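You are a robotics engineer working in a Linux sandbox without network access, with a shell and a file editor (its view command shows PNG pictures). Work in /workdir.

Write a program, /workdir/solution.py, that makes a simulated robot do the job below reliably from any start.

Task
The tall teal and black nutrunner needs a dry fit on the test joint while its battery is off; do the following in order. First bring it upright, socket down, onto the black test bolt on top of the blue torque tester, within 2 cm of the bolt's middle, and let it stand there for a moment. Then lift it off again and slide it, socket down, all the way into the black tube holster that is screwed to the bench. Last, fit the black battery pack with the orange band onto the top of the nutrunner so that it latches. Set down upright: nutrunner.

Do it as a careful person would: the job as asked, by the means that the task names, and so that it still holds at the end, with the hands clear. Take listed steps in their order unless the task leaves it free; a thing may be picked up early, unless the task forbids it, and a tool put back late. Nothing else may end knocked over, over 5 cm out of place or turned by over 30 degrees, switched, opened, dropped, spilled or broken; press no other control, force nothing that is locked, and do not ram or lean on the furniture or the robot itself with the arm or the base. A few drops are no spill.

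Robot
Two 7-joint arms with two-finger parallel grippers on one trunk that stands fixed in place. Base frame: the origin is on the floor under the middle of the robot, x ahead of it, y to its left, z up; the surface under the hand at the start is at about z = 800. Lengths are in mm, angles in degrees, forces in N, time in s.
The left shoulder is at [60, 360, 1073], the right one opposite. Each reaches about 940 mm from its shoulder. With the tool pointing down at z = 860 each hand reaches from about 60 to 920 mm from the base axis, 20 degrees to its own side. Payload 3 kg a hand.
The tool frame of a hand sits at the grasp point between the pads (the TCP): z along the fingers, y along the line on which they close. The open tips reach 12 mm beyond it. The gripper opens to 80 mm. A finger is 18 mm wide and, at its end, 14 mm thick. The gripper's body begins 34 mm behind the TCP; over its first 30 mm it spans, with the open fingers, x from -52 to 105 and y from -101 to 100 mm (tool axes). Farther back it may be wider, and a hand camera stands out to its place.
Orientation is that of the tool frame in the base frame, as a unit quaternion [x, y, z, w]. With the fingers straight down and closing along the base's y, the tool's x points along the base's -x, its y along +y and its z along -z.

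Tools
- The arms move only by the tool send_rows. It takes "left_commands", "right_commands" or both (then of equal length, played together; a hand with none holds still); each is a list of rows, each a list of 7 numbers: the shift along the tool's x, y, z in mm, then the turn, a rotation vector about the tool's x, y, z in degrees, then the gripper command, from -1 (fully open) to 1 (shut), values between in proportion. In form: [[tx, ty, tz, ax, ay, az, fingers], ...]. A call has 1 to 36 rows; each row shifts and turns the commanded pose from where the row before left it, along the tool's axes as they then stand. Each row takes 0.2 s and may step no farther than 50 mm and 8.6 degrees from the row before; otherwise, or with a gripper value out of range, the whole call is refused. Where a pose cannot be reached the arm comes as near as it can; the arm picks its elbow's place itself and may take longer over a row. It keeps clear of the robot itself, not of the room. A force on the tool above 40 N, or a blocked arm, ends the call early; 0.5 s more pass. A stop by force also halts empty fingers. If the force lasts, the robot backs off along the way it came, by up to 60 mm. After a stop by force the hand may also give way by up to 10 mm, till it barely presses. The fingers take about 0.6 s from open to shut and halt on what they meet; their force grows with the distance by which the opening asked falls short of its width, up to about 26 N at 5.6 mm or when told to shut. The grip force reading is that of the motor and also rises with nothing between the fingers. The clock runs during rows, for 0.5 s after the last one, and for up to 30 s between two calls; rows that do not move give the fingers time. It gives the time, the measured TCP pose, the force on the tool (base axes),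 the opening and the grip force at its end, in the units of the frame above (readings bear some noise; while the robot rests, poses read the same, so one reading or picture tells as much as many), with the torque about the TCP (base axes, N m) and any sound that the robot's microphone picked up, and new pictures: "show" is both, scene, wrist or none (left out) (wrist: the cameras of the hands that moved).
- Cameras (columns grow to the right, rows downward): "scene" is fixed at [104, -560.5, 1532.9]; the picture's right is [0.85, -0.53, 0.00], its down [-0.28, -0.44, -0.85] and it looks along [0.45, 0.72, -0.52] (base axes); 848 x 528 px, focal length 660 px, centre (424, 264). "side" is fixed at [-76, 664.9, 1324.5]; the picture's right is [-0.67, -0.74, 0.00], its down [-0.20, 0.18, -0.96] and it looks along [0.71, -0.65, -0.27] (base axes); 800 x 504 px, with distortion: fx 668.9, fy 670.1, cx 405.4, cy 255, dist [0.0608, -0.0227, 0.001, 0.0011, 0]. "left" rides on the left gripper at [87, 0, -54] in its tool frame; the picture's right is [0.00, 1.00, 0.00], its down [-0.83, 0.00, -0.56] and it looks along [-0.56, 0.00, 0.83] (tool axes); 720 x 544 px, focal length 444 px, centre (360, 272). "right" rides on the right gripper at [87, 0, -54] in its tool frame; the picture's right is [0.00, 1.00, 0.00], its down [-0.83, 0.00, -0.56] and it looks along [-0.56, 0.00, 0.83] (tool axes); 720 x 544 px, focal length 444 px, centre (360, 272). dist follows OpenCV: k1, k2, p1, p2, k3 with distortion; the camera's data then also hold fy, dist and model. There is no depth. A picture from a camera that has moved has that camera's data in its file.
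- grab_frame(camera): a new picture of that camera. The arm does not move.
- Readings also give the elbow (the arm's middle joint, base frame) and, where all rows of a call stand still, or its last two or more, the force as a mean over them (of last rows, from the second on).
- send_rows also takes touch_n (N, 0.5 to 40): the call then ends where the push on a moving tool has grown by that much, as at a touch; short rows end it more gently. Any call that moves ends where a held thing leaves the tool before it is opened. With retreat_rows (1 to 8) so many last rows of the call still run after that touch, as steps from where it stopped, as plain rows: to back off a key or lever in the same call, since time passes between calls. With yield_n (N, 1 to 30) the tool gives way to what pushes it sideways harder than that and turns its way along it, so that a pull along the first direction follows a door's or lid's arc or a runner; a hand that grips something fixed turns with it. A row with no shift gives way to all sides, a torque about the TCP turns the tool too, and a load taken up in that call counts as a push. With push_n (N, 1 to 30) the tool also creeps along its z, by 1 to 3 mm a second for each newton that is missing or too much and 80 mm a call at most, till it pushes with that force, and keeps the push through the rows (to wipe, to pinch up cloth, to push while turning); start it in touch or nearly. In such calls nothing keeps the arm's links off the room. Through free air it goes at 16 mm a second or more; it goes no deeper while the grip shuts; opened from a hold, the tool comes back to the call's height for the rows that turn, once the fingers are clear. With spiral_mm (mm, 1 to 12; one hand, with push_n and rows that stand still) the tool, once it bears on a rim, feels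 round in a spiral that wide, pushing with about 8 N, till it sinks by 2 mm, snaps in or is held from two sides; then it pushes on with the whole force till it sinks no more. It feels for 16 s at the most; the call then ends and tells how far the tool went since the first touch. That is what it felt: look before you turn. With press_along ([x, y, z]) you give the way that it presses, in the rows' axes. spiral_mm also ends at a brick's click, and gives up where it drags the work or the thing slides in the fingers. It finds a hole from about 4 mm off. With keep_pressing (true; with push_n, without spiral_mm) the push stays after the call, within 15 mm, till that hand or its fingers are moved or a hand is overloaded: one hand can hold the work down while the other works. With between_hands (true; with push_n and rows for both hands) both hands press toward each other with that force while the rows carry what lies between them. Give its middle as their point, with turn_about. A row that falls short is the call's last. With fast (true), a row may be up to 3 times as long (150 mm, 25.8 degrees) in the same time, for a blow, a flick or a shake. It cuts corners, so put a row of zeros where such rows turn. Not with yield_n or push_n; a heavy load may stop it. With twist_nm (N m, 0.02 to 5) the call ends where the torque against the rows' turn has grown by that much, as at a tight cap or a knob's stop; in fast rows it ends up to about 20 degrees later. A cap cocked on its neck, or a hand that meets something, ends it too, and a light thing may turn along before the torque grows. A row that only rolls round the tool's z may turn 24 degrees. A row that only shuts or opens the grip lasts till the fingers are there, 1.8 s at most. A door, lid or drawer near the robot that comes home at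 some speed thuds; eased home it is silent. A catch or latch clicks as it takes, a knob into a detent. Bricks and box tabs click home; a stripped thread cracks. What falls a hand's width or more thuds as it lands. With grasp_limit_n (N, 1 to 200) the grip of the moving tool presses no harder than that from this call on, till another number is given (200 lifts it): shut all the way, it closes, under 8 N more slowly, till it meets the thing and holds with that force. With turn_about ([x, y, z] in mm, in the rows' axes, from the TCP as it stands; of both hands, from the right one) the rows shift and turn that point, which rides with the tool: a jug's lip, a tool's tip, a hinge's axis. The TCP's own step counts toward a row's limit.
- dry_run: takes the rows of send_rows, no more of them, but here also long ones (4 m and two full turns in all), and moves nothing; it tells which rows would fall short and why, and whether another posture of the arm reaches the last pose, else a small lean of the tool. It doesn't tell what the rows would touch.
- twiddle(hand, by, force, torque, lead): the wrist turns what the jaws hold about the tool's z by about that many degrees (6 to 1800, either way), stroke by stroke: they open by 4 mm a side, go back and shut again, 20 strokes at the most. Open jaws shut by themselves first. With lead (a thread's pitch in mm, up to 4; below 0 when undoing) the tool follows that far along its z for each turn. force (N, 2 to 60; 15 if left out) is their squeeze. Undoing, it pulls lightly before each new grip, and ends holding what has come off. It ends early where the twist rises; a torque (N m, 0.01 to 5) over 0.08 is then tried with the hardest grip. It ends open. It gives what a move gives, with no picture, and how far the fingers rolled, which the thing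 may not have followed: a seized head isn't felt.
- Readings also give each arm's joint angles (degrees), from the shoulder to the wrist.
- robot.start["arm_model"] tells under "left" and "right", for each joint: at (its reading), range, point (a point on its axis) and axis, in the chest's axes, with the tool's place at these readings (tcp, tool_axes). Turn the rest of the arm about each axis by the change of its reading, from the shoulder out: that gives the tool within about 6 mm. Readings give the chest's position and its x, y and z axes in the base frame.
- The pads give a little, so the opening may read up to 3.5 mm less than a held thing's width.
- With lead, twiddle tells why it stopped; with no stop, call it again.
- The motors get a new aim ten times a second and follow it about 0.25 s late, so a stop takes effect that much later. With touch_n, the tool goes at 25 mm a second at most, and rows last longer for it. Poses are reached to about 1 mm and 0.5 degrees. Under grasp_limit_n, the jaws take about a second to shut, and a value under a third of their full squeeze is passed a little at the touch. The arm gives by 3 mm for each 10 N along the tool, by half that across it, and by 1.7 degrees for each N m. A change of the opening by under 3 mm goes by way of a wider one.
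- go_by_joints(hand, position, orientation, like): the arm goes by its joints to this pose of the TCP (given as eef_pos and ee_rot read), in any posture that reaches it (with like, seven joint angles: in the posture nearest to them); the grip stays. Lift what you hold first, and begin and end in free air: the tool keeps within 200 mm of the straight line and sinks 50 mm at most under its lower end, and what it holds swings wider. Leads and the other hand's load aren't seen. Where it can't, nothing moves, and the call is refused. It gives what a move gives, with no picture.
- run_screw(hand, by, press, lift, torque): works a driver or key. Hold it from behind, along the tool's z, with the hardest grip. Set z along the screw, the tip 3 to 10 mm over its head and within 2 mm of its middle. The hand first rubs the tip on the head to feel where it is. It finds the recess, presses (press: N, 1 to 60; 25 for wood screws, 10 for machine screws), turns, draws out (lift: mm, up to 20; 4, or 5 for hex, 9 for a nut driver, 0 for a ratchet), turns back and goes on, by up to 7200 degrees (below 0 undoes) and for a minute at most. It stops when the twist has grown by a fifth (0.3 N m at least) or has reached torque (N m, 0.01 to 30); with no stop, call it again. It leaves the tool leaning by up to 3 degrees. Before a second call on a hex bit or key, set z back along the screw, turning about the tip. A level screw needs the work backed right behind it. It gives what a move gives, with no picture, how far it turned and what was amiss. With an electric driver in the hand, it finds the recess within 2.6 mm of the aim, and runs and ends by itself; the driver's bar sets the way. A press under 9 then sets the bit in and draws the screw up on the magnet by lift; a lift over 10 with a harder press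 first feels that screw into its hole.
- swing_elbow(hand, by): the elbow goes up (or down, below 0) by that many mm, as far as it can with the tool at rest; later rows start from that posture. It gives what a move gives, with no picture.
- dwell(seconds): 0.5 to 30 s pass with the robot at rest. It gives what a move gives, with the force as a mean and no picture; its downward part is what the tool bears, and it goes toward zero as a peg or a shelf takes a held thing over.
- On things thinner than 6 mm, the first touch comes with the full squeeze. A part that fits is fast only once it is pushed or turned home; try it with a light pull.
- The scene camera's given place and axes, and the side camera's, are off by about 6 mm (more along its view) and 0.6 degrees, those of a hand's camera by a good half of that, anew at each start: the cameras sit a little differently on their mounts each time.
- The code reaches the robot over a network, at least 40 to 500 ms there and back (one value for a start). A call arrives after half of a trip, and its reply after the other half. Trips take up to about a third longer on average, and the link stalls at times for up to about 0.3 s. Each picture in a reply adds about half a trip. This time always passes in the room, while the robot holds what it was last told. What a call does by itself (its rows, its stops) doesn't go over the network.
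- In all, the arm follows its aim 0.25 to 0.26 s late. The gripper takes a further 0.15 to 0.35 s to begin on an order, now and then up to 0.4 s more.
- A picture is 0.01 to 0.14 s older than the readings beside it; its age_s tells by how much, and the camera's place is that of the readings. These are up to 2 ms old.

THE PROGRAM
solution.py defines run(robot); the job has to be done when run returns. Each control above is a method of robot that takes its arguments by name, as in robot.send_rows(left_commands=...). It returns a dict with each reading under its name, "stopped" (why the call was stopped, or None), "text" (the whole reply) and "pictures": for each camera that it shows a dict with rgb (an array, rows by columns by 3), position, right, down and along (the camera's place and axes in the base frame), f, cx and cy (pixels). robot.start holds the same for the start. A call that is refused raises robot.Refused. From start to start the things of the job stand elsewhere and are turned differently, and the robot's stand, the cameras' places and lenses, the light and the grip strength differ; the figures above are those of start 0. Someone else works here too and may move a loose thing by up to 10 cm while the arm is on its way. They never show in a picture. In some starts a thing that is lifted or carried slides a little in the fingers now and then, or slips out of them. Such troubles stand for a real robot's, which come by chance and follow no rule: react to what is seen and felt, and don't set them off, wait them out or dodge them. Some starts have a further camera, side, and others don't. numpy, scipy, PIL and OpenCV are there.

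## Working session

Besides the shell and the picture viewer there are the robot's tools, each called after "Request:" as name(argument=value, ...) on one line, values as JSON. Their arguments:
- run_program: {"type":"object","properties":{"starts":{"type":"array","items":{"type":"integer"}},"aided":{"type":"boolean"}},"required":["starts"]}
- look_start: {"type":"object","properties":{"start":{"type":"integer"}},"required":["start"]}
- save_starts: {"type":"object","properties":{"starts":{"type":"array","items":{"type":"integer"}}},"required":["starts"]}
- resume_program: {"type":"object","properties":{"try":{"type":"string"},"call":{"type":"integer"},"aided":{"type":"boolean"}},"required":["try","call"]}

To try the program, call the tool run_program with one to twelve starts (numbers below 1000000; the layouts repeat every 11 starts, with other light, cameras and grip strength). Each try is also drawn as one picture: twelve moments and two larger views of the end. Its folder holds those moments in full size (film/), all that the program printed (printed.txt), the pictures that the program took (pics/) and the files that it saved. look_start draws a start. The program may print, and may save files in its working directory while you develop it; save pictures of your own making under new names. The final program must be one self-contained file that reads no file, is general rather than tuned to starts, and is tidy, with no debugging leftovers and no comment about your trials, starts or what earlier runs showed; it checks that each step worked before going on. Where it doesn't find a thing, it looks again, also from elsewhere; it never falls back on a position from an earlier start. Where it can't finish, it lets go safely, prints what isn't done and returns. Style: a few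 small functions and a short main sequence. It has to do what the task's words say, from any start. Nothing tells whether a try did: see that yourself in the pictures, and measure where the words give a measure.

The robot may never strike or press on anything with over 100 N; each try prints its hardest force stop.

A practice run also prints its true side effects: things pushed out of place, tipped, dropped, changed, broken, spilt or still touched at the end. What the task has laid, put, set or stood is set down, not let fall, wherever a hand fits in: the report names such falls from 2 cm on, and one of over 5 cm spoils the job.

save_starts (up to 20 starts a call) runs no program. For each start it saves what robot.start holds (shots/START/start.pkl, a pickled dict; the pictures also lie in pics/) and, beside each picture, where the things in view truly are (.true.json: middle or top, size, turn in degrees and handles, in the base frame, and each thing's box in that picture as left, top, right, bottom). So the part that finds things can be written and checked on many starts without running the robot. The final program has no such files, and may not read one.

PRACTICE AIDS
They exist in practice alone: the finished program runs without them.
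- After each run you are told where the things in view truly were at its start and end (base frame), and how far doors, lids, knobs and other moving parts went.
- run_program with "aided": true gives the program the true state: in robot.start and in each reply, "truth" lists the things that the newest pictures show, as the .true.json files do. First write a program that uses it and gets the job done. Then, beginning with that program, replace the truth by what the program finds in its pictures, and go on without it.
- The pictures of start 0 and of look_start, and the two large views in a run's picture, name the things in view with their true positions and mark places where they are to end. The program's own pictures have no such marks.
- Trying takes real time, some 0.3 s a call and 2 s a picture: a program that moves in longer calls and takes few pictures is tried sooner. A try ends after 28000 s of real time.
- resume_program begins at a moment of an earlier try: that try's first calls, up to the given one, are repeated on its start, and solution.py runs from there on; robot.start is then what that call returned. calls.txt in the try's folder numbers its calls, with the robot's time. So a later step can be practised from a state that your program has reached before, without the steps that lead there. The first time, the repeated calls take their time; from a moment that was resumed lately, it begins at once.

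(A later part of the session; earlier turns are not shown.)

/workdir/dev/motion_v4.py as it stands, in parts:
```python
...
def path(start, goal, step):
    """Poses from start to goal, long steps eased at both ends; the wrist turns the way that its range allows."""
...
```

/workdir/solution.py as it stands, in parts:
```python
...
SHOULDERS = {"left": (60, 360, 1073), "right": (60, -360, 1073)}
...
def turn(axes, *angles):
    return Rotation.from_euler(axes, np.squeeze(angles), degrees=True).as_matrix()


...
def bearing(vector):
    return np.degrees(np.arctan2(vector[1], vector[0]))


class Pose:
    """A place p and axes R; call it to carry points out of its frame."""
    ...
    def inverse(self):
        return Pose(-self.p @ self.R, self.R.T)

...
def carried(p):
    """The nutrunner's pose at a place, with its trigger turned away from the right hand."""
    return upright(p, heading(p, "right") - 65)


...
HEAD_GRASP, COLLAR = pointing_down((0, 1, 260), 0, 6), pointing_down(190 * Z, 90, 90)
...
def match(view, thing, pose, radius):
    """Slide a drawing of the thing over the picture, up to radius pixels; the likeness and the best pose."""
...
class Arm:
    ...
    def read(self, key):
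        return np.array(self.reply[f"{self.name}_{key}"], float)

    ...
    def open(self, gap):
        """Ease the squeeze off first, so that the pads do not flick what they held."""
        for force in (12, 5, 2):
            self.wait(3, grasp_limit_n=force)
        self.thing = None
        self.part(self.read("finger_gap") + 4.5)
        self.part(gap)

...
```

```bash
cd /workdir; cat dev/vision.py; cat dev/build.sh dev/final.sh dev/lg.sh dev/ed.py
```

```text
"""Dry-fit the nutrunner on the test bolt, holster it and latch its battery on.

The left hand does the job; while it carries the nutrunner, the right one stays
loosely round the handle as a catch. Things are found by fitting outline models
to the pictures of the left hand's camera.
Lengths are in mm, angles in degrees, forces in N.
"""
from collections import deque, namedtuple
from contextlib import suppress
from itertools import product

import cv2
import numpy as np
from scipy.spatial.transform import Rotation

Y, Z = np.eye(3)[1:]
CAMERA_AT = (87, 0, -54)            # a hand's camera, in its tool frame
SHOULDERS = {"left": (60, 360, 1073), "right": (60, -360, 1073)}
BENCH = 800
TRAVEL = 1170                       # a height of the hand that clears the standing nutrunner
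ON_BOLT, IN_HOLSTER = 54.7, 15.5    # heights of the seated nutrunner's foot over the bench
FREE_SPOT = (-20, -185, 0)          # bare bench, in the tester's frame
PARKING = (560, -480, 1130), 15, 90  # place, yaw and lean of the idle right hand
POSTURE = [20, 10, 0, 135, 135, 60, -155]  # joint angles that hold the right hand level, its camera underneath
# Place, yaw and lean of the hand: to look over the bench, and to look at the fixtures from round their middle.
LOOKOUTS = [((420, 140, 1390), 0, -20), ((650, 120, 1270), -180, -20), ((620, 60, 1200), -10, -15),
            ((450, -40, 1280), -30, -20), ((540, 330, 1260), 0, -20)]
SIDES = [((-110, 20, 365), -15, -15), ((-10, 105, 360), -90, -10), ((-95, -135, 355), 55, 0)]
# Offsets, ever farther out, at which to try a fit.
PROBES = [0.5 * k ** 0.5 * np.array([np.cos(2.4 * k), np.sin(2.4 * k)]) for k in (0, *range(20))]
# Slacks: how far a fitted pose may be expected to shift along and turn about each axis.
LEVEL = np.array([20, 20, 3, 0.01, 0.01, 20])   # a thing on the bench
IN_HAND = np.array([5, 5, 5, 5, 5, 4])          # a thing at the fingers
SLIDE = np.array([5, 5, 10, 8, 8, 10])          # one that has slid in them
MOUNT = np.array([3, 3, 3, 0.35, 0.35, 0.35])   # the camera on the hand


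# ---------------------------------------------------------------- geometry

def turn(axes, *angles):
    return Rotation.from_euler(axes, np.squeeze(angles), degrees=True).as_matrix()


def spin(vector):
    return Rotation.from_rotvec(vector, degrees=True).as_matrix()


def wrap(angle, middle=0.0, span=360.0):
    return (angle - middle + span / 2) % span - span / 2 + middle


def bearing(vector):
    return np.degrees(np.arctan2(vector[1], vector[0]))


class Pose:
    """A place p and axes R; call it to carry points out of its frame."""

    def __init__(self, p=(0, 0, 0), R=np.eye(3)):
        self.p, self.R = np.array(p, float), R

    def __call__(self, points):
        return np.asarray(points) @ self.R.T + self.p

    def __mul__(self, other):
        return Pose(self(other.p), self.R @ other.R)

    def __add__(self, shift):
        return Pose(self.p + shift, self.R)

    def at_height(self, z):
        return self + (z - self.p[2]) * Z

    def inverse(self):
        return Pose(-self.p @ self.R, self.R.T)

    @property
    def rotation(self):
        return Rotation.from_matrix(self.R).as_rotvec(degrees=True)

    @property
    def yaw(self):
        return bearing(self.R[:, 1]) - 90

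    @property
    def tilt(self):
        return np.degrees(np.arccos(np.clip(self.R[2, 2], -1, 1)))


def upright(p, yaw):
    return Pose(p, turn("Z", yaw))


def pointing_down(p, yaw, lean=0.0):
    """A pose of the hand; its fingers lean toward the yaw, and its camera is on the other side."""
    return Pose(p, turn("ZY", yaw, 180 - lean))


def heading(p, side="left"):
    return bearing(np.subtract(p, SHOULDERS[side]))


def carried(p):
    """The nutrunner's pose at a place, with its trigger turned away from the right hand."""
    return upright(p, heading(p, "right") - 65)


def overreach(hand, side="left"):
    """The shift by which a hand lies beyond the arm's stretch, if at all; the right hand's is along its fingers."""
    shoulder = hand.inverse()(SHOULDERS[side])
    span = hand(turn("Z", bearing(shoulder)) @ (88, 0, -207)) - SHOULDERS[side]
    excess = span * max(1 - 708 / np.linalg.norm(span), 0)
    return excess if side == "left" else 1.2 * np.linalg.norm(excess) * hand.R[:, 2]


# ---------------------------------------------------------------- shapes

def lathe(*profile, at=(0, 0)):
    """Points of a round part, from (radius, height) pairs."""
    a = np.linspace(0, 2 * np.pi, 40, endpoint=False)
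    return np.vstack([np.c_[at[0] + r * np.cos(a), at[1] + r * np.sin(a), 0 * a + z] for r, z in profile])


def block(x, y, z, rounding=0.0):
    """Points of a box with rounded edges, from its three spans."""
    ball = np.array([d for d in product((-1, -0.4, 0, 0.4, 1), repeat=3) if max(map(abs, d)) == 1])
    ball = rounding * ball / np.linalg.norm(ball, axis=1, keepdims=True)
    middle, half = np.mean([x, y, z], axis=1), np.ptp([x, y, z], axis=1) / 2 - rounding
    corners = [middle + half * s + ball[(ball * s >= 0).all(axis=1)] for s in product((-1, 1), repeat=3)]
    return np.unique(np.vstack(corners), axis=0)


def standing(*heights):
    return [upright((BENCH + height) * Z, yaw) for height in heights for yaw in range(0, 360, 20)]


def lying(middle, height, tilt, roll=0):
    """Postures all round of a tilted thing whose middle is at a height over the bench."""
    return [posture * Pose(R=turn("YZ", tilt, roll)) * Pose(-middle * Z) for posture in standing(height)]


def grips(at, yaws, lean):
    return [pointing_down(at, yaw, lean) for yaw in yaws]


# A thing is a set of convex parts round the middle of its foot; a part hides those of its own and of lower layers.
# Colours are relative to the bench top. A thing is looked for in its postures, and turned by each of its yaws.
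Part = namedtuple("Part", "layer colour points")
Thing = namedtuple("Thing", "name anchor postures parts grasps yaws", defaults=[(), [0]])
BLACK, DARK, GREY, PALE = [(level,) * 3 for level in (0.17, 0.45, 0.66, 1)]
TEAL, ORANGE, BLUE = (0.27, 0.38, 0.39), (0.75, 0.35, 0.19), (0.39, 0.53, 0.71)

# The nutrunner's trigger and contact plate are on its +y side, the direction switch on its +x side.
# The left hand holds it by the head; the right one makes a loose collar round the handle.
HEAD_GRASP, COLLAR = pointing_down((0, 1, 260), 0, 6), pointing_down(190 * Z, 90, 90)
NUTRUNNER = Thing("nutrunner", (0, 0, 240), standing(0, IN_HOLSTER, ON_BOLT), [
    Part(0, BLACK, lathe((11.7, 0), (11.7, 33))),
    Part(0, BLACK, lathe((13.2, 33), (13.2, 92))),
    Part(1, GREY, lathe((14.2, 92), (21.8, 104.2), (22.9, 139.3))),
    Part(2, BLACK, lathe((20.2, 146.3), (22, 190), (19.4, 244))),
    Part(2, ORANGE, block((-7.7, 7.7), (20, 32.2), (178.3, 222), 4)),
    Part(3, TEAL, block((-24.8, 24.8), (-30.9, 30.6), (244.5, 280), 7.1)),
    Part(3, TEAL, block((-16.6, 16.6), (31, 34.2), (271.7, 289.5))),
    Part(3, ORANGE, block((25, 33.8), (-13, 1), (255, 268.4), 2))],
    [HEAD_GRASP], [0, 180])
# The battery's contacts are on its +y end.
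CASE = block((-24.9, 24.9), (-30.9, 30.9), (0, 52), 6)
BATTERY = Thing("battery", (0, 0, 40), standing(0), [
    Part(0, BLACK, CASE.clip(max=(50, 50, 38.5))),
    Part(1, ORANGE, block((-25.4, 25.4), (-31.4, 31.4), (36.5, 42.5), 2.4)),
    Part(2, BLACK, CASE.clip(min=(-50, -50, 41.7)))],
    grips(28 * Z, (90, 270), 0) + grips(28 * Z, range(0, 360, 90), 15))
TIPPED = BATTERY._replace(postures=lying(26, 25, 90) + lying(26, 31, 90, 90) + lying(26, 26, 180),
                          grasps=grips(28 * Z, (90, 180), -70) + grips(28 * Z, [90], -160))
# The tester's frame lies under its test bolt.
TESTER = Thing("torque tester", (0, -20, 40), standing(0), [
    Part(0, BLUE, block((-54.8, 54.8), (-79.9, 39.8), (0, 40), 4.3)),
    Part(1, PALE, block((-35, 35), (-68.1, -42.1), (40, 40.5))),
    Part(1, DARK, lathe((19.6, 40), (19.6, 51.2), (18.6, 52.2)))])
HOLSTER = Thing("holster", (0, 0, 20), standing(0), [
    Part(0, DARK, block((-49.8, 49.8), (-49.8, 49.8), (0, 7.5))),
    *[Part(1, PALE, lathe((6.2, 7.5), (6.2, 8.5), (4.5, 11), at=at)) for at in product((-38, 38), repeat=2)],
    Part(2, BLACK, lathe((21.4, 7.5), (21.4, 93.7)))])
FINGER = np.vstack([block((-11, 11), (-3, 17), (0, 15)), block((-13, 13), (0, 32), (-34, -25))])


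# ---------------------------------------------------------------- vision

Sighting = namedtuple("Sighting", "support likeness thing pose")


def features(rgb):
    """Darkness and two hues of colours that are relative to the bench top."""
    r, g, b = np.moveaxis(np.asarray(rgb, np.float32), -1, 0)
    light = (r + g + b) / 3
    return np.stack([np.maximum(0.85 - light, 0), *[1.2 * (c - g) / (light + 0.15) for c in (r, b)]], -1)


def fill(image, pixels, value):
    cv2.fillConvexPoly(image, cv2.convexHull(np.round(8 * pixels).astype(np.int32)), value, shift=3)


class View:
    """A picture of the hand camera, with the camera's corrected pose."""

    def __init__(self, picture, mount, tool):
        axes = np.c_[picture["right"], picture["down"], picture["along"]]
        self.camera = Pose(tool(CAMERA_AT), Rotation.from_matrix(axes).as_matrix()) * mount
        self.f, self.centre = picture["f"], np.array([picture["cx"], picture["cy"]]) - 0.5
        self.rgb = picture["rgb"].astype(np.float32)
        light = self.rgb.mean(axis=2)
        low, high = np.percentile(light, [65, 90])
        self.rgb /= np.median(self.rgb[(light >= low) & (light <= high)], axis=0) + 1
        self.soft, self.small = cv2.GaussianBlur(self.rgb, (0, 0), 0.8), {}
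        self.clear = np.ones(light.shape, np.uint8)

    def project(self, points):
        local = self.camera.inverse()(points)
        return self.centre + self.f * local[..., :2] / np.maximum(local[..., 2:], 10)

    def onto(self, pixel, z):
        """The point at height z that a pixel shows."""
        ray = self.camera.R @ np.r_[(pixel - self.centre) / self.f, 1]
        return self.camera.p + ray * (z - self.camera.p[2]) / min(ray[2], -0.05)

    def shrunk(self, zoom):
        """The picture's features at a smaller size, and as a fourth channel where it is clear."""
        if zoom not in self.small:
            full = np.dstack([features(self.rgb) * self.clear[..., None], self.clear])
            self.small[zoom] = cv2.resize(full, None, fx=zoom, fy=zoom, interpolation=cv2.INTER_AREA)
        return self.small[zoom]

    def hide(self, points):
        fill(self.clear, self.project(points), 0)


def sample(image, pixels):
    return cv2.remap(image, pixels.astype(np.float32), None, cv2.INTER_LINEAR)


def outline(view, thing, pose):
    """Points on the visible outlines of a thing's parts, and their normals in the picture."""
    rims = []
    for part in thing.parts:
        points = pose(part.points)
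        pixels = view.project(points)
        ring = cv2.convexHull(pixels.astype(np.float32), returnPoints=False)[:, 0]
        ring = np.r_[ring, ring[0]]
        sides = np.diff(pixels[ring], axis=0)
        lengths = np.linalg.norm(sides, axis=1) + 1e-9
        normals = sides[:, ::-1] * (1, -1) / lengths[:, None]
        rims.append((part, points[ring], lengths, normals, (normals * pixels[ring[:-1]]).sum(axis=1)))
    found = []
    for part, corners, lengths, normals, _ in rims:
        marks = np.r_[0, np.cumsum(lengths)]
        steps = np.linspace(0, marks[-1], int(np.clip(marks[-1] / 3, 8, 160)), endpoint=False)
        points = np.stack([np.interp(steps, marks, c) for c in corners.T], axis=1)
        pixels = view.project(points)
        seen = sample(view.clear, pixels[None])[0] > 0
        for other, _, _, walls, offsets in rims:
            if other is not part and other.layer >= part.layer:
                seen &= (pixels @ walls.T - offsets).max(axis=1) > 1
        found.append(np.c_[points, normals[np.searchsorted(marks, steps, "right") - 1]][seen])
    return np.hsplit(np.vstack(found), [3])


def edges(view, points, normals, reach):
    """For outline points, the distance in pixels to an edge within about reach mm, and how clear it is."""
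    width = np.clip(reach * view.f / np.linalg.norm(points - view.camera.p, axis=1), 2, 30)[:, None]
    steps = np.arange(-2 * np.ceil(width.max()), 2 * np.ceil(width.max()) + 0.1, 0.5)
    pixels = view.project(points)[:, None] + steps[:, None] * normals[:, None]
    along = normals[:, None, ::-1] * (1, -1)
    colours = sum(sample(view.soft, pixels + k * along) for k in (-1.5, 0, 1.5)) / 3
    slope = np.linalg.norm(np.gradient(colours, 0.5, axis=1), axis=2)
    contrast = slope / (colours.mean(axis=2) + 0.15) * cv2.erode(sample(view.clear, pixels), np.ones((1, 7)))
    peak = (slope > np.roll(slope, 1, axis=1)) & (slope >= np.roll(slope, -1, axis=1))
    merit = peak * np.minimum(contrast, 0.6) * np.exp(-(steps / width) ** 2)
    row, best = np.arange(len(points)), merit[:, 1:-1].argmax(axis=1) + 1
    before, at, after = (slope[row, best + k] for k in (-1, 0, 1))
    fine = np.clip(0.25 * (after - before) / np.maximum(2 * at - before - after, 1e-6), -0.25, 0.25)
    return steps[best] + fine, np.clip(contrast[row, best] / 0.15 - 0.25, 0, 1), width[:, 0]


def edge_terms(view, thing, pose, reach):
    """Edge distances, their weights and scales, and their slopes by the thing's and the camera's pose."""
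    points, normals = outline(view, thing, pose)
    if not len(points):
        return np.zeros((0, 15))
    local = view.camera.inverse()(points)
    slope = np.c_[normals, -(normals * local[:, :2]).sum(axis=1) / local[:, 2]] * view.f / local[:, 2:]
    outer = slope @ view.camera.R.T
    return np.c_[np.transpose(edges(view, points, normals, reach)),
                 outer, np.radians(np.cross(points - pose(thing.anchor), outer)),
                 -slope, -np.radians(np.cross(local, slope))]


def fit(views, things, poses, slack, mount_slack=np.zeros(6), reaches=(6, 4, 2.5, 1.5, 1, 0.7)):
    """Fit the things' outlines to the views. Slack is how far each may shift and turn.

    Returns their poses and the correction of the camera's mount, which the views take on.
    """
    poses, mount = list(poses), Pose()
    slack = np.r_[np.tile(slack, len(things)), mount_slack]
    moved = np.zeros(len(slack))
    for reach in reaches:
        rows = []
        for view, (k, thing) in product(views, enumerate(things)):
            terms = edge_terms(view, thing, poses[k], reach)
            rows.append(np.c_[terms[:, :3], np.kron(np.eye(len(things))[k], terms[:, 3:9]), terms[:, 9:]])
        rows = np.vstack(rows)
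        (miss, clear, width), slopes, step = rows[:, :3].T, rows[:, 3:] * slack, 0 * moved
        for scale in (1, 0.6, 0.4, 0.3):
            weighted = slopes.T * clear / (1 + ((miss - slopes @ step) / (scale * width)) ** 2) / width ** 2
            step = np.linalg.solve(weighted @ slopes + np.eye(len(slack)), weighted @ miss - moved)
        moved += step
        *changes, camera = [Pose(d[:3], spin(d[3:])) for d in (step * slack).reshape(-1, 6)]
        for k, change in enumerate(changes):
            pivot = poses[k](things[k].anchor)
            poses[k] = change * (poses[k] + -pivot) + pivot
        mount = mount * camera
        for view in views:
            view.camera = view.camera * camera
    return poses, mount


def support(view, thing, pose):
    """The share of a thing's visible outline that lies on edges of the picture."""
    miss, clear, width = edge_terms(view, thing, pose, 1)[:, :3].T
    return (np.sqrt(clear) * (abs(miss) < 0.5 * width)).sum() / max(len(miss), 45)


def match(view, thing, pose, radius):
    """Slide a drawing of the thing over the picture, up to radius pixels; the likeness and the best pose."""
    anchor = pose(thing.anchor)
    zoom = 1 / np.clip(np.round(3.5 * view.f / np.linalg.norm(anchor - view.camera.p)), 2, 8)
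    shapes = [(view.project(pose(part.points)) + 0.5) * zoom - 0.5 for part in thing.parts]
    corner = np.floor(np.vstack(shapes).min(axis=0)).clip(-60, 400) - 5
    size = (np.vstack(shapes).max(axis=0) - corner + 6).clip(12, 300).astype(int)
    drawing, inside = np.zeros((*size[::-1], 3), np.float32), np.zeros(size[::-1], np.float32)
    for part, shape in zip(thing.parts, shapes):
        fill(drawing, shape - corner, features(part.colour).tolist())
        fill(inside, shape - corner, 1)
    margin = int(radius * zoom)
    patch = cv2.warpAffine(view.shrunk(zoom), np.c_[np.eye(2), margin - corner], tuple(size + 2 * margin))
    weight = cv2.dilate(inside, np.ones((7, 7))) * (1 if radius else patch[..., 3])
    drawing[..., 0] -= (weight * drawing[..., 0]).sum() / (weight.sum() + 1)
    drawing *= weight[..., None]
    common, square, light = (cv2.matchTemplate(a, b, cv2.TM_CCORR) for a, b in (
        (patch[..., :3], drawing), ((patch[..., :3] ** 2).sum(axis=2), weight), (patch[..., 0], weight)))
    likeness = 2 * common / (square - light ** 2 / (weight.sum() + 1) + (drawing ** 2).sum() + 1)
    _, best, _, place = cv2.minMaxLoc(likeness)
    pixel = view.project(anchor) + (np.array(place) - margin) / zoom
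    return best, pose + (view.onto(pixel, anchor[2]) - anchor)


def sighting(view, thing, guess, slack):
    """The fit from a guess, rated by its outline and by its colours."""
    (pose,), _ = fit([view], [thing], [guess], slack)
    return Sighting(support(view, thing, pose), match(view, thing, pose, 0)[0], thing, pose)


def best_of(sightings):
    return max(sightings, key=lambda s: s.support + s.likeness, default=Sighting(0, 0, None, None))


def best_fit(view, guesses, least_likeness):
    """The best fit from any of the guesses (thing, pose), as such a pair; None if none is convincing."""
    best = best_of(sighting(view, thing, guess * upright(0 * Z, yaw), LEVEL)
                   for thing, guess in guesses for yaw in thing.yaws)
    DEBUG('fit', *([best.thing.name, best.support, best.likeness, best.pose] if best.thing else []))
    return (best.thing, best.pose) if best.support > 0.6 and best.likeness > least_likeness else None


def refind(view, thing, pose):
    """Look for a thing close to where it should be."""
    return best_fit(view, [(thing, pose), (thing, match(view, thing, pose, 30)[1])], 0.3)


def search(view, *things):
    """Look all over a picture for one of the things."""
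    guesses = []
    for thing in things:
        matches = []
        for pixel in product(range(60, 720, 120), range(54, 544, 109)):
            if 200 < view.onto(pixel, BENCH)[0] < 1000:
                anchors = [posture(thing.anchor) for posture in thing.postures]
                poses = [posture + (view.onto(pixel, a[2]) - a) for posture, a in zip(thing.postures, anchors)]
                matches += sorted((match(view, thing, pose, 63) for pose in poses), key=lambda m: -m[0])[:4]
        matches.sort(key=lambda m: -m[0])
        guesses += [(thing, pose) for _, pose in matches if abs(pose.p[1] - 150) < 550][:16]
    return best_fit(view, guesses, 0.42)
cd /workdir; cat dev/vision.py dev/motion.py dev/tail.py > solution.py
if [ -n "$1" ]; then echo "SALT, ALL_VIEWS, CHOICE = 0, 0, range(8); $1" >> solution.py; cat dev/inject.py >> solution.py; fi
python -c "import solution"
cd /workdir; cat dev/vision.py dev/motion.py | grep -v '^ *DEBUG(' > solution.py
python -c "import solution"; python -m pyflakes solution.py 2>/dev/null; awk 'length>120{print FILENAME": "FNR" long "length}' solution.py; grep -n "DEBUG\|truth\|pickle" solution.py; wc -l solution.py
# lg.sh RUN T0 T1 [width]
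awk -v a=$2 -v b=$3 '/^t /{t=$2} /LOOK/{t=$4} t>=a&&t<=b' /workdir/runs/$1/printed.txt | sed -E 's/achieve\///; s/ el [0-9]+//; s/ M \[[^]]*\]//; s/ \| bat.*//; s/  +/ /g; s/\[ /[/g; s/; the commanded pose is now the measured one//; s/out of reach, approached as far as the arm can/OOR/; s/[a-z_]+\/([a-z_]+\/[a-z_]+\/[a-z_]+ )/\1/' | cut -c1-${4:-300}
def sub(f, *pairs):
    s = open(f).read()
    for a, b in zip(pairs[::2], pairs[1::2]):
        if isinstance(a, tuple):
            i = s.index(a[0]); j = s.index(a[1], i); s = s[:i] + b + s[j:]
        else:
            assert s.count(a) == 1, (s.count(a), a); s = s.replace(a, b)
    open(f, 'w').write(s)
V, M, T = '/workdir/dev/vision.py', '/workdir/dev/motion.py', '/workdir/dev/tail.py'
```

```bash
cd /workdir; cat dev/tail.py; ls runs | tail -30; sh dev/lg.sh 051_start56 120 156 260
```

```text
# ================= development only
import pickle as _pk, traceback as _tb, inspect as _in
np.set_printoptions(precision=1, suppress=True, linewidth=200)
TMAX = 1800
def _fmt(a):
    if hasattr(a, 'tilt'): return f'{a.p} yaw {wrap(a.yaw):.1f} tilt {a.tilt:.1f}'
    if isinstance(a, (float, np.floating)): return f'{a:.2f}'
    return str(a)
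def DEBUG(*a): print('     ', *map(_fmt, a))
_send, _look, _run, _n = Arm.send, Arm.look, run, [0, 0]
def _where(): return '/'.join(f.function for f in _in.stack()[::-1] if f.filename.endswith('solution.py') and not f.function.startswith(('_', 'run', '<')))
def _s(s, **o):
    if s.reply['time_s'] > TMAX: raise SystemError('dev time limit')
    try: _send(s, **o)
    finally: _log(s, o)
def _log(s, o):
    r, n = s.reply, s.name
    extra = [l.replace('the force on the tool changed by as much as was asked; the commanded pose now lies on the row\'s line, as far along as the tool got', 'touch')[:400] for l in r['text'].split('\n') if l and not l.startswith(('left_', 'right_', 'chest', 'time_s', 'left joints', 'right joints', 'pic', 'Pic', 'stops so far'))]
    if 'show' not in o or r['stopped'] or 'heard' in r['text']:
        print('t', r['time_s'], _where(), s.tool.p, f'yaw {wrap(s.tool.yaw):.0f} el {r[n + "_elbow"][2]:.0f}', 'F', np.array(r.get(n + '_mean force', r[n + '_contact_force'])), 'M', r[n + '_moment'], 'gap', r[n + '_finger_gap'], r[n + '_grasp_force'], 'STOP' if r['stopped'] else '', extra or '', f"| other F {s.other.read('contact_force')} gap {s.other.read('finger_gap')}" if s.other.station else '', np.array(r['right_joint angles']).round().astype(int) if s.other.station or n == 'right' else '')
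def _l(s):
    v = _look(s); r = s.reply
    pic = dict(r['pictures'][s.name]); pic.update(truth=r.get('truth'), tcp=s.tool.p, quat=s.read('ee_rot'), gap=s.read('finger_gap'), mount=(s.mount.p, s.mount.R), held=(s.held.p, s.held.R) if s.thing else None, where=_where(), clear=np.packbits(v.clear))
    pic['rgb'] = cv2.imencode('.png', pic['rgb'])[1].ravel()
    _pk.dump(pic, open(f'shot_{_n[0]:03d}.pkl', 'wb'))
    print('   LOOK', _n[0], 't', r['time_s'], _where(), *[f"| {t['name'][:3]} {t['centre']} {t['yaw']} {t['tilt']}" for t in r.get('truth') or [] if t['name'] in ('cordless nutrunner', 'battery pack')]); _n[0] += 1
    return v
_swing = Arm.swing
def _sw(s, goal):
    try: _swing(s, goal)
    except Trouble as e: print('SWING', e); raise
    _log(s, {})
Arm.send, Arm.look, Arm.swing = _s, _l, _sw
def run(robot):
    res = 'RETURNED'
    try: _run(robot)
    except Exception as e: print(_tb.format_exc()); res = 'CRASH ' + repr(e)
    print(' ' * 2600, res)
045_start49
045_start50
045_start51
046_start211
046_start212
046_start213
046_start214
046_start215
046_start216
046_start217
046_start218
046_start219
046_start220
046_start221
047_start211
048_start211
049_start211
050_start211
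051_start211
051_start52
051_start53
051_start54
051_start55
051_start56
051_start57
051_start58
051_start59
051_start60
051_start61
051_start62
t 120.4 dry_fit/stand_on_bolt/let_go/shift/move [699.8 124.1 1114.5] yaw -28 F [-0.4 0.8 -0.7] gap 62.1 20.6 | other F [0.5 0.2 0.6] gap 58.0 [30 34 4 94 137 46 -149]
t 122.1 dry_fit/stand_on_bolt/let_go/force/wait [699.8 124. 1114.5] yaw -28 F [-0.3 1. -0.1] gap 62.1 20.9 | other F [0.5 -1. -1.1] gap 58.0 [30 34 4 94 137 46 -149]
t 123.6 dry_fit/stand_on_bolt/let_go/open/wait [699.8 124.1 1114.5] yaw -28 F [-0.3 0.4 -0.1] gap 62.1 12.9 | other F [0.1 0.5 0. ] gap 58.0 [30 34 4 94 137 46 -149]
t 125.2 dry_fit/stand_on_bolt/let_go/open/wait [699.8 124.1 1114.5] yaw -28 F [-0. 0.1 0. ] gap 62.1 4.5 | other F [0.5 -0.2 0.9] gap 58.0 [30 34 4 94 137 46 -149]
t 126.7 dry_fit/stand_on_bolt/let_go/open/wait [699.8 124.1 1114.5] yaw -28 F [0.3 0.3 -0.2] gap 62.1 2.1 | other F [0.1 -1.1 -0.4] gap 58.0 [30 34 4 94 137 46 -149]
t 130.2 dry_fit/stand_on_bolt/stands_free/open/part/wait [699.8 124.2 1115.8] yaw -28 F [0.1 0.1 -0. ] gap 67.0 0.1 | other F [0.3 0.7 0.5] gap 58.0 [30 34 4 94 137 46 -149]
t 132.3 dry_fit/stand_on_bolt/stands_free/open/part/wait [699.8 124.2 1115.8] yaw -28 F [0. 0. 0.1] gap 74.1 0.0 | other F [0.6 -0.5 0.5] gap 58.0 [30 34 4 94 137 46 -149]
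 LOOK 10 t 133.4 stand_on_bolt/stands_free/see_at | cor [700.0, 125.0, 995.0] -29.0 0
 near 0.82 0 [699.9 124.8 853.9] yaw -28.7 tilt 0.1
t 135.8 dry_fit/withdraw/part/wait [700.2 124.8 1043.1] yaw 62 F [0. 0.1 0.2] gap 80.2 0.1 [30 34 4 94 137 46 -149]
t 139.4 dry_fit/withdraw/shift/move [648.3 27. 1042.7] yaw 62 F [-0.4 0.3 -0. ] gap 80.2 0.1 [24 20 2 117 135 56 -152]
t 141.8 dry_fit/leave_standing/withdraw [560.1 -480.4 1129.8] yaw 15 F [-0.5 -0.6 -0.6] gap 80.2 0.2 [-2 -20 -20 151 129 49 -150]
t 143.7 leave_standing/part/wait [699.8 124.6 1115.8] yaw -28 F [-0.1 -0.1 0.1] gap 79.9 0.1 
 LOOK 11 t 144.8 dry_fit/leave_standing/see_at | cor [700.0, 125.0, 995.0] -29.0 0
 near 0.88 0 [699.6 124.8 854.1] yaw -28.6 tilt 0.2
t 146.8 dry_fit/leave_standing/move [702. 126.4 1111.7] yaw -29 F [-0.1 0.2 3.5] gap 79.9 0.0 
t 148.6 dry_fit/rise/part/wait [702. 126.5 1111.7] yaw -29 F [-0.3 0.1 3.2] gap 79.9 0.0 
t 152.7 leave_standing/rise/move [701.6 126.2 1168.3] yaw -29 F [0. -0.1 -0.1] gap 79.9 0.1 
```

```bash
cd /workdir; sh dev/lg.sh 051_start62 112 146 260
```

```text
t 112.1 dry_fit/stand_on_bolt/let_go/shift/move [698.7 75.1 1114.6] yaw -31 F [-0.2 -0.4 -2.9] gap 61.8 22.1 | other F [0.3 -0.4 0.2] gap 58.2 [25 29 5 102 138 48 -152]
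t 113.6 dry_fit/stand_on_bolt/let_go/force/wait [698.7 75.1 1114.6] yaw -31 F [-0.1 -0.4 -2.9] gap 61.8 22.1 | other F [0. -0.2 -0.5] gap 58.2 [25 29 5 102 138 48 -152]
t 114.9 dry_fit/stand_on_bolt/let_go/shift/move [698.7 75. 1114.6] yaw -31 F [0.1 -0.3 -0.6] gap 61.8 22.5 | other F [-0.2 0.2 1.3] gap 58.2 [25 29 5 102 138 48 -152]
t 116.3 dry_fit/stand_on_bolt/let_go/force/wait [698.7 75.1 1114.6] yaw -31 F [-0.2 -0.5 -0.1] gap 61.8 21.9 | other F [-0.2 0.6 0.7] gap 58.2 [25 29 5 102 138 48 -152]
t 117.5 dry_fit/stand_on_bolt/let_go/open/wait [698.7 75.1 1114.6] yaw -31 F [0.2 -0.1 -0.1] gap 61.8 11.0 | other F [0.4 0.5 0.6] gap 58.2 [25 29 5 102 138 48 -152]
t 118.8 dry_fit/stand_on_bolt/let_go/open/wait [698.7 75.1 1114.6] yaw -31 F [0.3 -0. -0.2] gap 61.8 4.8 | other F [-0.3 -0.7 -0.1] gap 58.2 [25 29 5 102 138 48 -152]
t 120.1 dry_fit/stand_on_bolt/let_go/open/wait [698.7 75.1 1114.6] yaw -31 F [0.1 0. -0.2] gap 61.8 2.6 | other F [0.4 0. 0.1] gap 58.2 [25 29 5 102 138 48 -152]
t 122.9 dry_fit/stand_on_bolt/stands_free/open/part/wait [698.8 75.5 1114.4] yaw -31 F [-0. 0. -0.1] gap 66.0 0.1 | other F [0.4 1.1 -0.2] gap 58.2 [25 29 5 102 138 48 -152]
t 124.4 dry_fit/stand_on_bolt/stands_free/open/part/wait [698.8 75.5 1114.4] yaw -31 F [0.2 0. 0. ] gap 73.8 0.1 | other F [0.7 0.3 -0.4] gap 58.2 [25 29 5 102 138 48 -152]
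 LOOK 10 t 125.2 stand_on_bolt/stands_free/see_at | cor [699.0, 75.0, 995.0] -31.0 0
 near 0.86 0 [699.1 75.3 852.5] yaw -30.6 tilt 0.3
t 127.2 dry_fit/withdraw/part/wait [699.6 75.7 1041.2] yaw 59 F [-0.1 0.2 0. ] gap 80.0 0.1 [25 29 5 102 138 47 -152]
t 130.5 dry_fit/withdraw/shift/move [643.1 -18.4 1041.5] yaw 59 F [-0.1 -0.3 -0.3] gap 80.0 0.0 [20 16 3 123 135 57 -153]
t 132.5 dry_fit/leave_standing/withdraw [559.9 -480.6 1129.7] yaw 15 F [-0.6 0.3 0.1] gap 80.0 0.0 [-2 -20 -21 151 129 49 -150]
t 134.2 leave_standing/part/wait [698.7 75.5 1114.3] yaw -31 F [0.1 0.1 0. ] gap 80.0 0.0 
 LOOK 11 t 135.0 dry_fit/leave_standing/see_at | cor [699.0, 75.0, 995.0] -31.0 0
 near 0.87 0 [698.9 75.2 852.8] yaw -30.6 tilt 0.3
t 136.7 dry_fit/leave_standing/move [700.3 78.4 1111.8] yaw -31 F [-0.3 0.1 2.1] gap 80.0 0.0 
t 138.2 dry_fit/rise/part/wait [701.1 78.1 1111.8] yaw -31 F [-0.2 0.3 2.7] gap 80.0 0.1 
t 142.1 leave_standing/rise/move [701.2 77.7 1168.6] yaw -31 F [0.1 0.1 -0.1] gap 80.0 0.0 ['heard: thud, click'] 
```

```bash
cd /workdir; sh dev/lg.sh 051_start58 340 470 280
```

```text
t 340.3 dry_fit/bring/carry/move [564.8 95.7 1182.7] yaw -22 F [-0.1 0.1 -8.6] gap 64.8 25.3 | other F [-0.8 -0.5 0.3] gap 46.1 [28 10 8 122 136 50 -150]
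t 343.8 bring/carry/move [740.6 78.7 1166.5] yaw -33 F [7.3 -1.3 -5. ] gap 64.2 25.4 | other F [-6.9 1.1 -3.4] gap 47.3 [26 32 3 90 133 41 -144]
 LOOK 22 t 344.7 dry_fit/bring/look_at_load | cor [747.0, 74.0, 1037.0] -32.0 4
 near 0.81 4 [755. 69.8 895.3] yaw -32.5 tilt 3.6
 held [-2.4 32.3 269.8] 12.68
t 348.2 bring/carry/move [729. 83.1 1162. ] yaw -33 F [9.9 -1.6 -1.2] gap 64.3 25.9 | other F [-8.1 2.4 -5.8] gap 48.2 [26 33 4 90 134 41 -144]
 LOOK 23 t 349.1 dry_fit/bring/look_at_load | cor [756.0, 64.0, 1038.0] -31.0 15
 near 0.80 68 [788.8 43.2 903.6] yaw -30.9 tilt 15.5
 held [-73.1 31.2 256. ] 72.08
t 355.1 bring/carry/move [687.3 103.6 1143.1] yaw -33 F [22. -4. 9.] gap 63.9 23.8 | other F [-18.5 3.1 -17.2] gap 77.3 [26 32 4 91 133 42 -145]
 LOOK 24 t 356.1 dry_fit/bring/look_at_load | cor [754.0, 60.0, 1048.0] -25.0 37
 near 0.62 249 [794.6 79.2 900. ] yaw -6.1 tilt 24.9
 held [-159.5 63. 205.2] 105.17
t 368.7 bring/carry/move [682.8 109.2 1141.4] yaw -35 F [2.5 1.3 -6.2] gap 63.9 23.5 STOP ['stopped in row 4 (right hand): the force on the tool passed its limit at 46 N (the readings are from after the stop)'] | other F [-2.7 0.1 -4.5] gap 78.8 [26 32 4 92 134 43 -146]
Trouble: a move fell short (stopped in row 4 (right hand): the force on the tool passed its limit at 46 N (the readings are from after the stop)).
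t 371.6 clear_hand/put_down/move [665.6 117.2 1171.8] yaw -35 F [2.4 3.5 -8.3] gap 63.9 24.7 | other F [-3.8 -3. 0.2] gap 49.7 [26 32 1 88 107 59 -148]
t 375.3 clear_hand/put_down/move [560.6 98.4 1177.6] yaw -47 F [0.2 5.9 -9.7] gap 64.0 23.9 | other F [-1. -5.4 0.7] gap 45.4 [28 9 8 122 137 50 -150]
t 378.0 clear_hand/put_down/move [566.7 94.8 1089.9] yaw -46 F [1.1 10.1 -11.8] gap 64.0 24.8 | other F [-1. -10.6 3.5] gap 45.8 [28 19 8 123 141 57 -159]
t 380.6 clear_hand/bring/carry/move [567.1 98.1 1089.6] yaw -47 F [1.9 10.2 -13.2] gap 64.3 24.5 | other F [-2. -11. 4.9] gap 46.5 [28 19 8 122 142 57 -159]
 LOOK 25 t 381.5 put_down/bring/look_at_load | cor [560.0, 80.0, 966.0] -43.0 9
 near 0.81 14 [551.4 54.5 819.8] yaw -44.3 tilt 9.7
 held [-184.3 22.2 201.3] 47.90
t 385.1 clear_hand/bring/carry/move [559.6 94.4 1097.6] yaw -25 F [-0.3 -0. -8.8] gap 63.9 24.0 | other F [0.8 0.1 0. ] gap 45.5 [28 20 8 122 140 57 -159]
 LOOK 26 t 386.0 put_down/bring/look_at_load | cor [557.0, 91.0, 973.0] -23.0 3
 near 0.79 44 [549.5 89.4 830.5] yaw -22.7 tilt 3.0
 held [-171.1 23.7 203.8] 13.46
t 390.5 clear_hand/bring/carry/move [565.3 104.9 1097.1] yaw -25 F [3.2 11.4 12.6] gap 6.8 26.1 | other F [-5. -15.2 -1. ] gap 45.5 [27 19 8 124 141 59 -160]
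t 391.6 clear_hand/shift/move/move [565.9 106.1 1097.6] yaw -25 F [0.9 2.5 0.3] gap 4.8 25.9 STOP ['stopped in row 2 (left hand): touch'] | other F [-1. -2.9 -1.7] gap 45.5 [27 19 8 124 142 60 -160]
t 393.1 clear_hand/let_go/force/wait [565.8 106.2 1097.6] yaw -25 F [1. 2.7 1. ] gap 4.8 25.9 | other F [-0.5 -3.3 -1.7] gap 45.5 [27 19 8 124 142 60 -160]
t 394.4 clear_hand/let_go/open/wait [565.9 106.3 1097.7] yaw -25 F [0.9 2.7 1.9] gap 5.1 13.2 | other F [-1.5 -2.3 -1.5] gap 45.5 [27 19 8 124 142 60 -160]
t 395.7 clear_hand/let_go/open/wait [565.9 106.1 1097.7] yaw -25 F [0.9 2.3 2.4] gap 5.2 5.6 | other F [-0.3 -4. -1.2] gap 45.5 [27 19 8 124 142 60 -160]
t 397.1 clear_hand/let_go/open/wait [565.8 105.9 1097.7] yaw -25 F [0.6 2.6 2.5] gap 5.5 2.8 | other F [-1. -3.5 -2.1] gap 45.5 [27 19 8 124 142 60 -160]
t 399.0 clear_hand/put_down/open/part/wait [565.4 104.9 1096.2] yaw -25 F [0.4 1.2 1.1] gap 10.6 0.5 | other F [0. -1.9 0.6] gap 45.5 [27 19 8 124 142 60 -160]
t 401.3 clear_hand/put_down/open/part/wait [565.5 104.6 1096.4] yaw -25 F [-0. 0.2 -0.1] gap 80.2 0.1 | other F [-0.1 -0.8 -0.1] gap 45.5 [27 19 8 124 142 60 -160]
t 405.1 put_down/shift/move [586.2 100.2 1140.8] yaw -25 F [-0.3 0. 0.3] gap 80.2 0.0 | other F [-0.3 -0.6 0.2] gap 45.5 [27 19 8 124 142 60 -160]
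t 406.5 clear_hand/rise/part/wait [586.2 100.2 1140.8] yaw -25 F [0.1 -0.1 0.1] gap 80.2 0.1 | other F [-0.2 -0.6 -0.4] gap 45.5 [27 19 8 124 142 60 -160]
t 409.4 put_down/rise/move [575.4 104.4 1164.5] yaw -25 F [0. -0.1 -0.2] gap 80.2 0.1 | other F [0. -1.4 -1. ] gap 45.5 [27 19 8 124 142 60 -160]
t 411.6 withdraw/part/wait [565.8 90.6 1012.1] yaw 67 F [-0.1 -1.2 -0.4] gap 79.8 0.0 [27 19 8 124 142 60 -160]
t 414.9 withdraw/shift/move [522.4 -9.9 1008.4] yaw 67 F [-0.3 0.2 -6. ] gap 79.8 0.1 [22 8 4 142 135 69 -159]
t 416.6 clear_hand/withdraw [559.8 -481.7 1131.5] yaw 15 F [0.1 -0.1 0.4] gap 79.8 0.0 [-2 -20 -20 150 129 49 -150]
t 418.1 rise/part/wait [575.4 104.3 1164.2] yaw -25 F [0.2 -0. 0. ] gap 80.2 0.0 
t 420.6 clear_hand/rise/move [574.1 105.5 1168.8] yaw -25 F [-0. -0.2 0.1] gap 80.2 0.0 
t 424.0 dry_fit/find/lookouts/move [420.4 139.5 1390.8] yaw -0 F [0.3 -0.1 -0.3] gap 80.2 0.1 
 LOOK 27 t 424.9 lift_nutrunner/find/lookouts | cor [586.0, -621.0, 824.0] 176.0 86
 fit nutrunner 0.27 0.38 [761.1 -54.1 800. ] yaw 63.6 tilt 0.0
t 438.4 dry_fit/find/lookouts/move [650.4 121.2 1270.3] yaw -180 F [0.3 0.1 -0.2] gap 80.2 0.0 
 LOOK 28 t 439.3 lift_nutrunner/find/lookouts | cor [586.0, -621.0, 824.0] 176.0 86
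 fit nutrunner 0.55 0.40 [726. 102.9 796.1] yaw 90.6 tilt 0.0
t 452.2 dry_fit/find/lookouts/move [620.5 60. 1200. ] yaw -10 F [-0. -0.1 -0.1] gap 80.2 0.1 
 LOOK 29 t 453.1 lift_nutrunner/find/lookouts | cor [586.0, -621.0, 824.0] 176.0 86
 fit nutrunner 0.40 0.24 [632.5 -4.2 801. ] yaw 1.5 tilt 0.0
t 462.0 dry_fit/find/lookouts/move [449.8 -39.6 1279.6] yaw -30 F [-0.1 0.4 -0.2] gap 80.2 0.1 
 LOOK 30 t 462.9 lift_nutrunner/find/lookouts | cor [586.0, -621.0, 824.0] 176.0 86
 fit nutrunner 0.26 0.39 [653.8 158.6 800.9] yaw -68.2 tilt 0.0
```

```bash
cd /workdir; python dev/brief.py 051 200 | grep -A14 start58 | head -40; sh dev/lg.sh 051_start58 285 344 280
```

```text
== 051_start58 RETURNED ['970.0'] hold62 SLIP dry_fit/lift_nutrunner/brin [91s #6] N slipped out of the left hand. down hold62 [211s #13] N slipped out of the left hand. down hold61 [368s #24] Trouble: a move fell short (stopped in ro
== 051_start59 RETURNED ['670.6'] hold62 p5 p5 p5 p5 p-1 hold61 p-6 p19 p-3 hold49 SLIP fit_battery/carry/move [397s #33] battery slipped out of the left hand. hold49 SLIP fit_battery/carry/move [470s #39] battery slipped out of the l
== 051_start60 RETURNED ['466.4'] hold62 p-1 hold61 p-2 p-2 hold49 SLIP fit_battery/carry/move [343s #28] battery slipped out of the left hand. hold49 SNAP
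== 051_start61 RETURNED ['398.8'] hold62 p6 p6 p6 p1 hold61 p-1 p2 hold50 SNAP
== 051_start62 RETURNED ['833.2'] hold61 p-1 [142s #12] N is not to be seen at the fingers. [216s #17] N is not to be seen. [280s #22] N is not to be seen. [343s #27] N is not to be seen. [405s #32] N is not to be seen. [468s #37] N i
== 051_start211 RETURNED ['372.1'] hold61 p0 hold61 p-2 p-2 hold50 SNAP
t 295.2 dry_fit/take_hold/reach_for/move [565. 94.5 1169.6] yaw -22 F [0.1 0.2 -0.1] gap 80.2 0.1 
 LOOK 17 t 296.1 lift_nutrunner/take_hold/reach_for | cor [563.0, 93.0, 940.0] -22.0 0
 fit nutrunner 0.83 0.59 [564.1 93.5 798.6] yaw -22.0 tilt 0.0
t 298.9 dry_fit/take_hold/reach_for/move [563.9 94.7 1169.5] yaw -22 F [0.1 -0. -0.2] gap 80.2 0.2 
t 302.9 dry_fit/take_hold/reach_for/move [563.8 94.2 1113.4] yaw -22 F [-0.2 0.4 0.1] gap 80.2 0.2 
 LOOK 18 t 303.9 lift_nutrunner/take_hold/reach_for | cor [563.0, 93.0, 940.0] -22.0 0
 fit nutrunner 0.82 0.52 [563.9 93.8 799. ] yaw -21.6 tilt 0.0
t 306.8 dry_fit/take_hold/reach_for/move [564.3 94.8 1113.4] yaw -22 F [0.1 0. -0.1] gap 80.2 0.0 
t 310.8 dry_fit/take_hold/reach_for/move [564.2 95. 1059. ] yaw -21 F [-0.1 0.2 -0.1] gap 80.2 0.1 
t 312.9 dry_fit/lift_nutrunner/reach_for/hold/wait [564.1 94.7 1059.2] yaw -21 F [-0. -0.2 1.6] gap 61.7 26.3 
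 LOOK 19 t 313.8 dry_fit/lift_nutrunner/look_at_load | cor [564.0, 94.0, 940.0] -22.0 0
 near 0.89 0 [564. 93.2 799.3] yaw -22.0 tilt 0.4
 held [27. -1.4 258.5] 0.67
t 316.5 dry_fit/lift_nutrunner/post [523.8 -8. 1010.1] yaw 68 F [-1.1 -0.1 -0.8] gap 80.0 0.0 [18 8 8 141 133 66 -158]
t 319.0 lift_nutrunner/post/move [544.1 44.1 989.7] yaw 68 F [-0. 0.2 0. ] gap 80.0 0.1 [25 16 6 132 137 64 -160]
t 323.1 lift_nutrunner/post/move [563. 94.4 988.7] yaw 68 F [0.1 -0.1 0.1] gap 80.0 0.0 [28 22 7 123 140 59 -161]
t 327.8 dry_fit/post/part/wait [562.6 94.3 989. ] yaw 68 F [0.1 0. -0.1] gap 45.9 0.0 [28 22 7 123 140 59 -161]
t 330.6 dry_fit/bring/carry/move [564.5 94.3 1168.9] yaw -21 F [-1.5 0.7 -8.7] gap 64.8 26.5 | other F [1.4 -1.2 -0.5] gap 46.3 [28 10 8 122 136 49 -150]
 LOOK 20 t 331.5 lift_nutrunner/bring/look_at_load | cor [577.0, 107.0, 1039.0] -21.0 8
 near 0.82 6 [592.1 121.4 899.2] yaw -20.2 tilt 8.2
 held [11. 34.8 269.5] 41.06
t 334.6 dry_fit/bring/carry/move [565.1 94.3 1182.4] yaw -23 F [0.2 0. -8.5] gap 64.8 26.2 | other F [0.5 0.4 0.2] gap 46.1 [28 10 8 122 136 49 -150]
 LOOK 21 t 335.5 lift_nutrunner/bring/look_at_load | cor [566.0, 93.0, 1052.0] -22.0 1
 near 0.79 40 [567.1 92.6 910.5] yaw -22.1 tilt 0.6
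 held [10. 34.8 269.5] 0.98
t 340.3 dry_fit/bring/carry/move [564.8 95.7 1182.7] yaw -22 F [-0.1 0.1 -8.6] gap 64.8 25.3 | other F [-0.8 -0.5 0.3] gap 46.1 [28 10 8 122 136 50 -150]
t 343.8 bring/carry/move [740.6 78.7 1166.5] yaw -33 F [7.3 -1.3 -5. ] gap 64.2 25.4 | other F [-6.9 1.1 -3.4] gap 47.3 [26 32 3 90 133 41 -144]
```

```bash
cd /workdir; cat > /tmp/o.py <<'E'
import sys; sys.path.insert(0,'/workdir')
from solution import *
np.set_printoptions(precision=1,suppress=True)
def margin(hand, side='left'):
    shoulder = hand.inverse()(SHOULDERS[side])
    span = hand(turn("Z", bearing(shoulder)) @ (88, 0, -207)) - SHOULDERS[side]
    return round(708-np.linalg.norm(span),1)
for s in [(0,0),(0,50),(-50,0),(50,0),(50,50),(0,-50),(50,-50)]:
    b=carried(np.array([700+s[0],75+s[1],854.7])); h=carried(np.array([720+s[0],220+s[1],815.5]))
    print(s,'bolt',[margin((b+z*Z)*HEAD_GRASP) for z in (0,12,45)],[margin((b+z*Z)*COLLAR,'right') for z in (0,12,45)],'holster',[margin((h+z*Z)*HEAD_GRASP) for z in (0,44,88)],margin(h*Pose((0,-50,92))*HEAD_GRASP),[margin((h+z*Z)*COLLAR,'right') for z in (44,88)])
E
python /tmp/o.py
python - <<'E'
import glob,re,numpy as np
for f in sorted(glob.glob('/workdir/runs/0[345]*/printed.txt')):
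    L=open(f).read().split('\n'); out=[]
    where=''
    for i,l in enumerate(L):
        if 'LOOK' in l: where=l
        m=re.match(r'\s+held \[(.*)\] ([\d.]+)',l)
        if m:
            p=np.array(m[1].split(),float)
            if p[2]>150 and float(m[2])>8 and 'catch' not in where: out.append((where.split()[3],where.split()[4].split('/')[1][:4] if '/' in where.split()[4] else '',p.round().astype(int).tolist()))
    if out: print(f.split('/')[-2],out[:5])
E
```

```text
(0, 0) bolt [np.float64(70.1), np.float64(65.5), np.float64(51.9)] [np.float64(158.4), np.float64(158.7), np.float64(158.7)] holster [np.float64(107.7), np.float64(91.7), np.float64(73.1)] 79.0 [np.float64(53.8), np.float64(53.9)]
(0, 50) bolt [np.float64(87.4), np.float64(82.7), np.float64(68.8)] [np.float64(129.2), np.float64(129.6), np.float64(129.6)] holster [np.float64(115.6), np.float64(99.4), np.float64(80.5)] 87.9 [np.float64(20.0), np.float64(20.1)]
(-50, 0) bolt [np.float64(112.1), np.float64(107.2), np.float64(92.7)] [np.float64(199.1), np.float64(199.5), np.float64(199.5)] holster [np.float64(153.8), np.float64(136.5), np.float64(116.5)] 119.5 [np.float64(90.7), np.float64(90.8)]
(50, 0) bolt [np.float64(26.9), np.float64(22.7), np.float64(9.9)] [np.float64(116.6), np.float64(116.9), np.float64(116.9)] holster [np.float64(61.0), np.float64(46.1), np.float64(28.7)] 37.3 [np.float64(15.7), np.float64(15.7)]
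(50, 50) bolt [np.float64(43.4), np.float64(39.0), np.float64(25.9)] [np.float64(88.9), np.float64(89.2), np.float64(89.2)] holster [np.float64(68.4), np.float64(53.4), np.float64(35.7)] 45.5 [np.float64(-16.8), np.float64(-16.7)]
(0, -50) bolt [np.float64(49.8), np.float64(45.4), np.float64(32.2)] [np.float64(185.3), np.float64(185.7), np.float64(185.7)] holster [np.float64(96.4), np.float64(80.7), np.float64(62.4)] 67.2 [np.float64(85.9), np.float64(86.0)]
(50, -50) bolt [np.float64(7.8), np.float64(3.6), np.float64(-8.8)] [np.float64(142.1), np.float64(142.4), np.float64(142.4)] holster [np.float64(50.4), np.float64(35.7), np.float64(18.6)] 26.2 [np.float64(46.4), np.float64(46.5)]
042_start20 [('302.9', 'clea', [8, -2, 259]), ('313.6', 'clea', [28, -1, 260])]
042_start26 [('208.3', 'dry_', [15, 61, 272]), ('328.8', 'hols', [11, 35, 267])]
042_start30 [('193.0', 'hols', [16, 50, 267])]
043_start36 [('159.7', 'dry_', [26, 15, 265])]
043_start38 [('186.6', 'hols', [17, 36, 268])]
043_start39 [('433.1', 'hols', [12, 36, 268])]
045_start46 [('188.8', 'dry_', [18, 35, 268])]
045_start50 [('190.4', 'dry_', [11, 36, 268])]
051_start57 [('205.9', 'dry_', [9, 47, 267]), ('210.1', 'dry_', [1, 37, 267])]
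051_start58 [('331.5', 'dry_', [11, 35, 270]), ('344.7', 'dry_', [-2, 32, 270]), ('349.1', 'dry_', [-73, 31, 256]), ('356.1', 'dry_', [-160, 63, 205]), ('381.5', 'clea', [-184, 22, 201])]
051_start59 [('235.7', 'hols', [12, 34, 268])]
051_start60 [('87.5', 'dry_', [11, 44, 268])]
051_start61 [('88.1', 'dry_', [13, 38, 266]), ('130.5', 'dry_', [2, 35, 267])]
```

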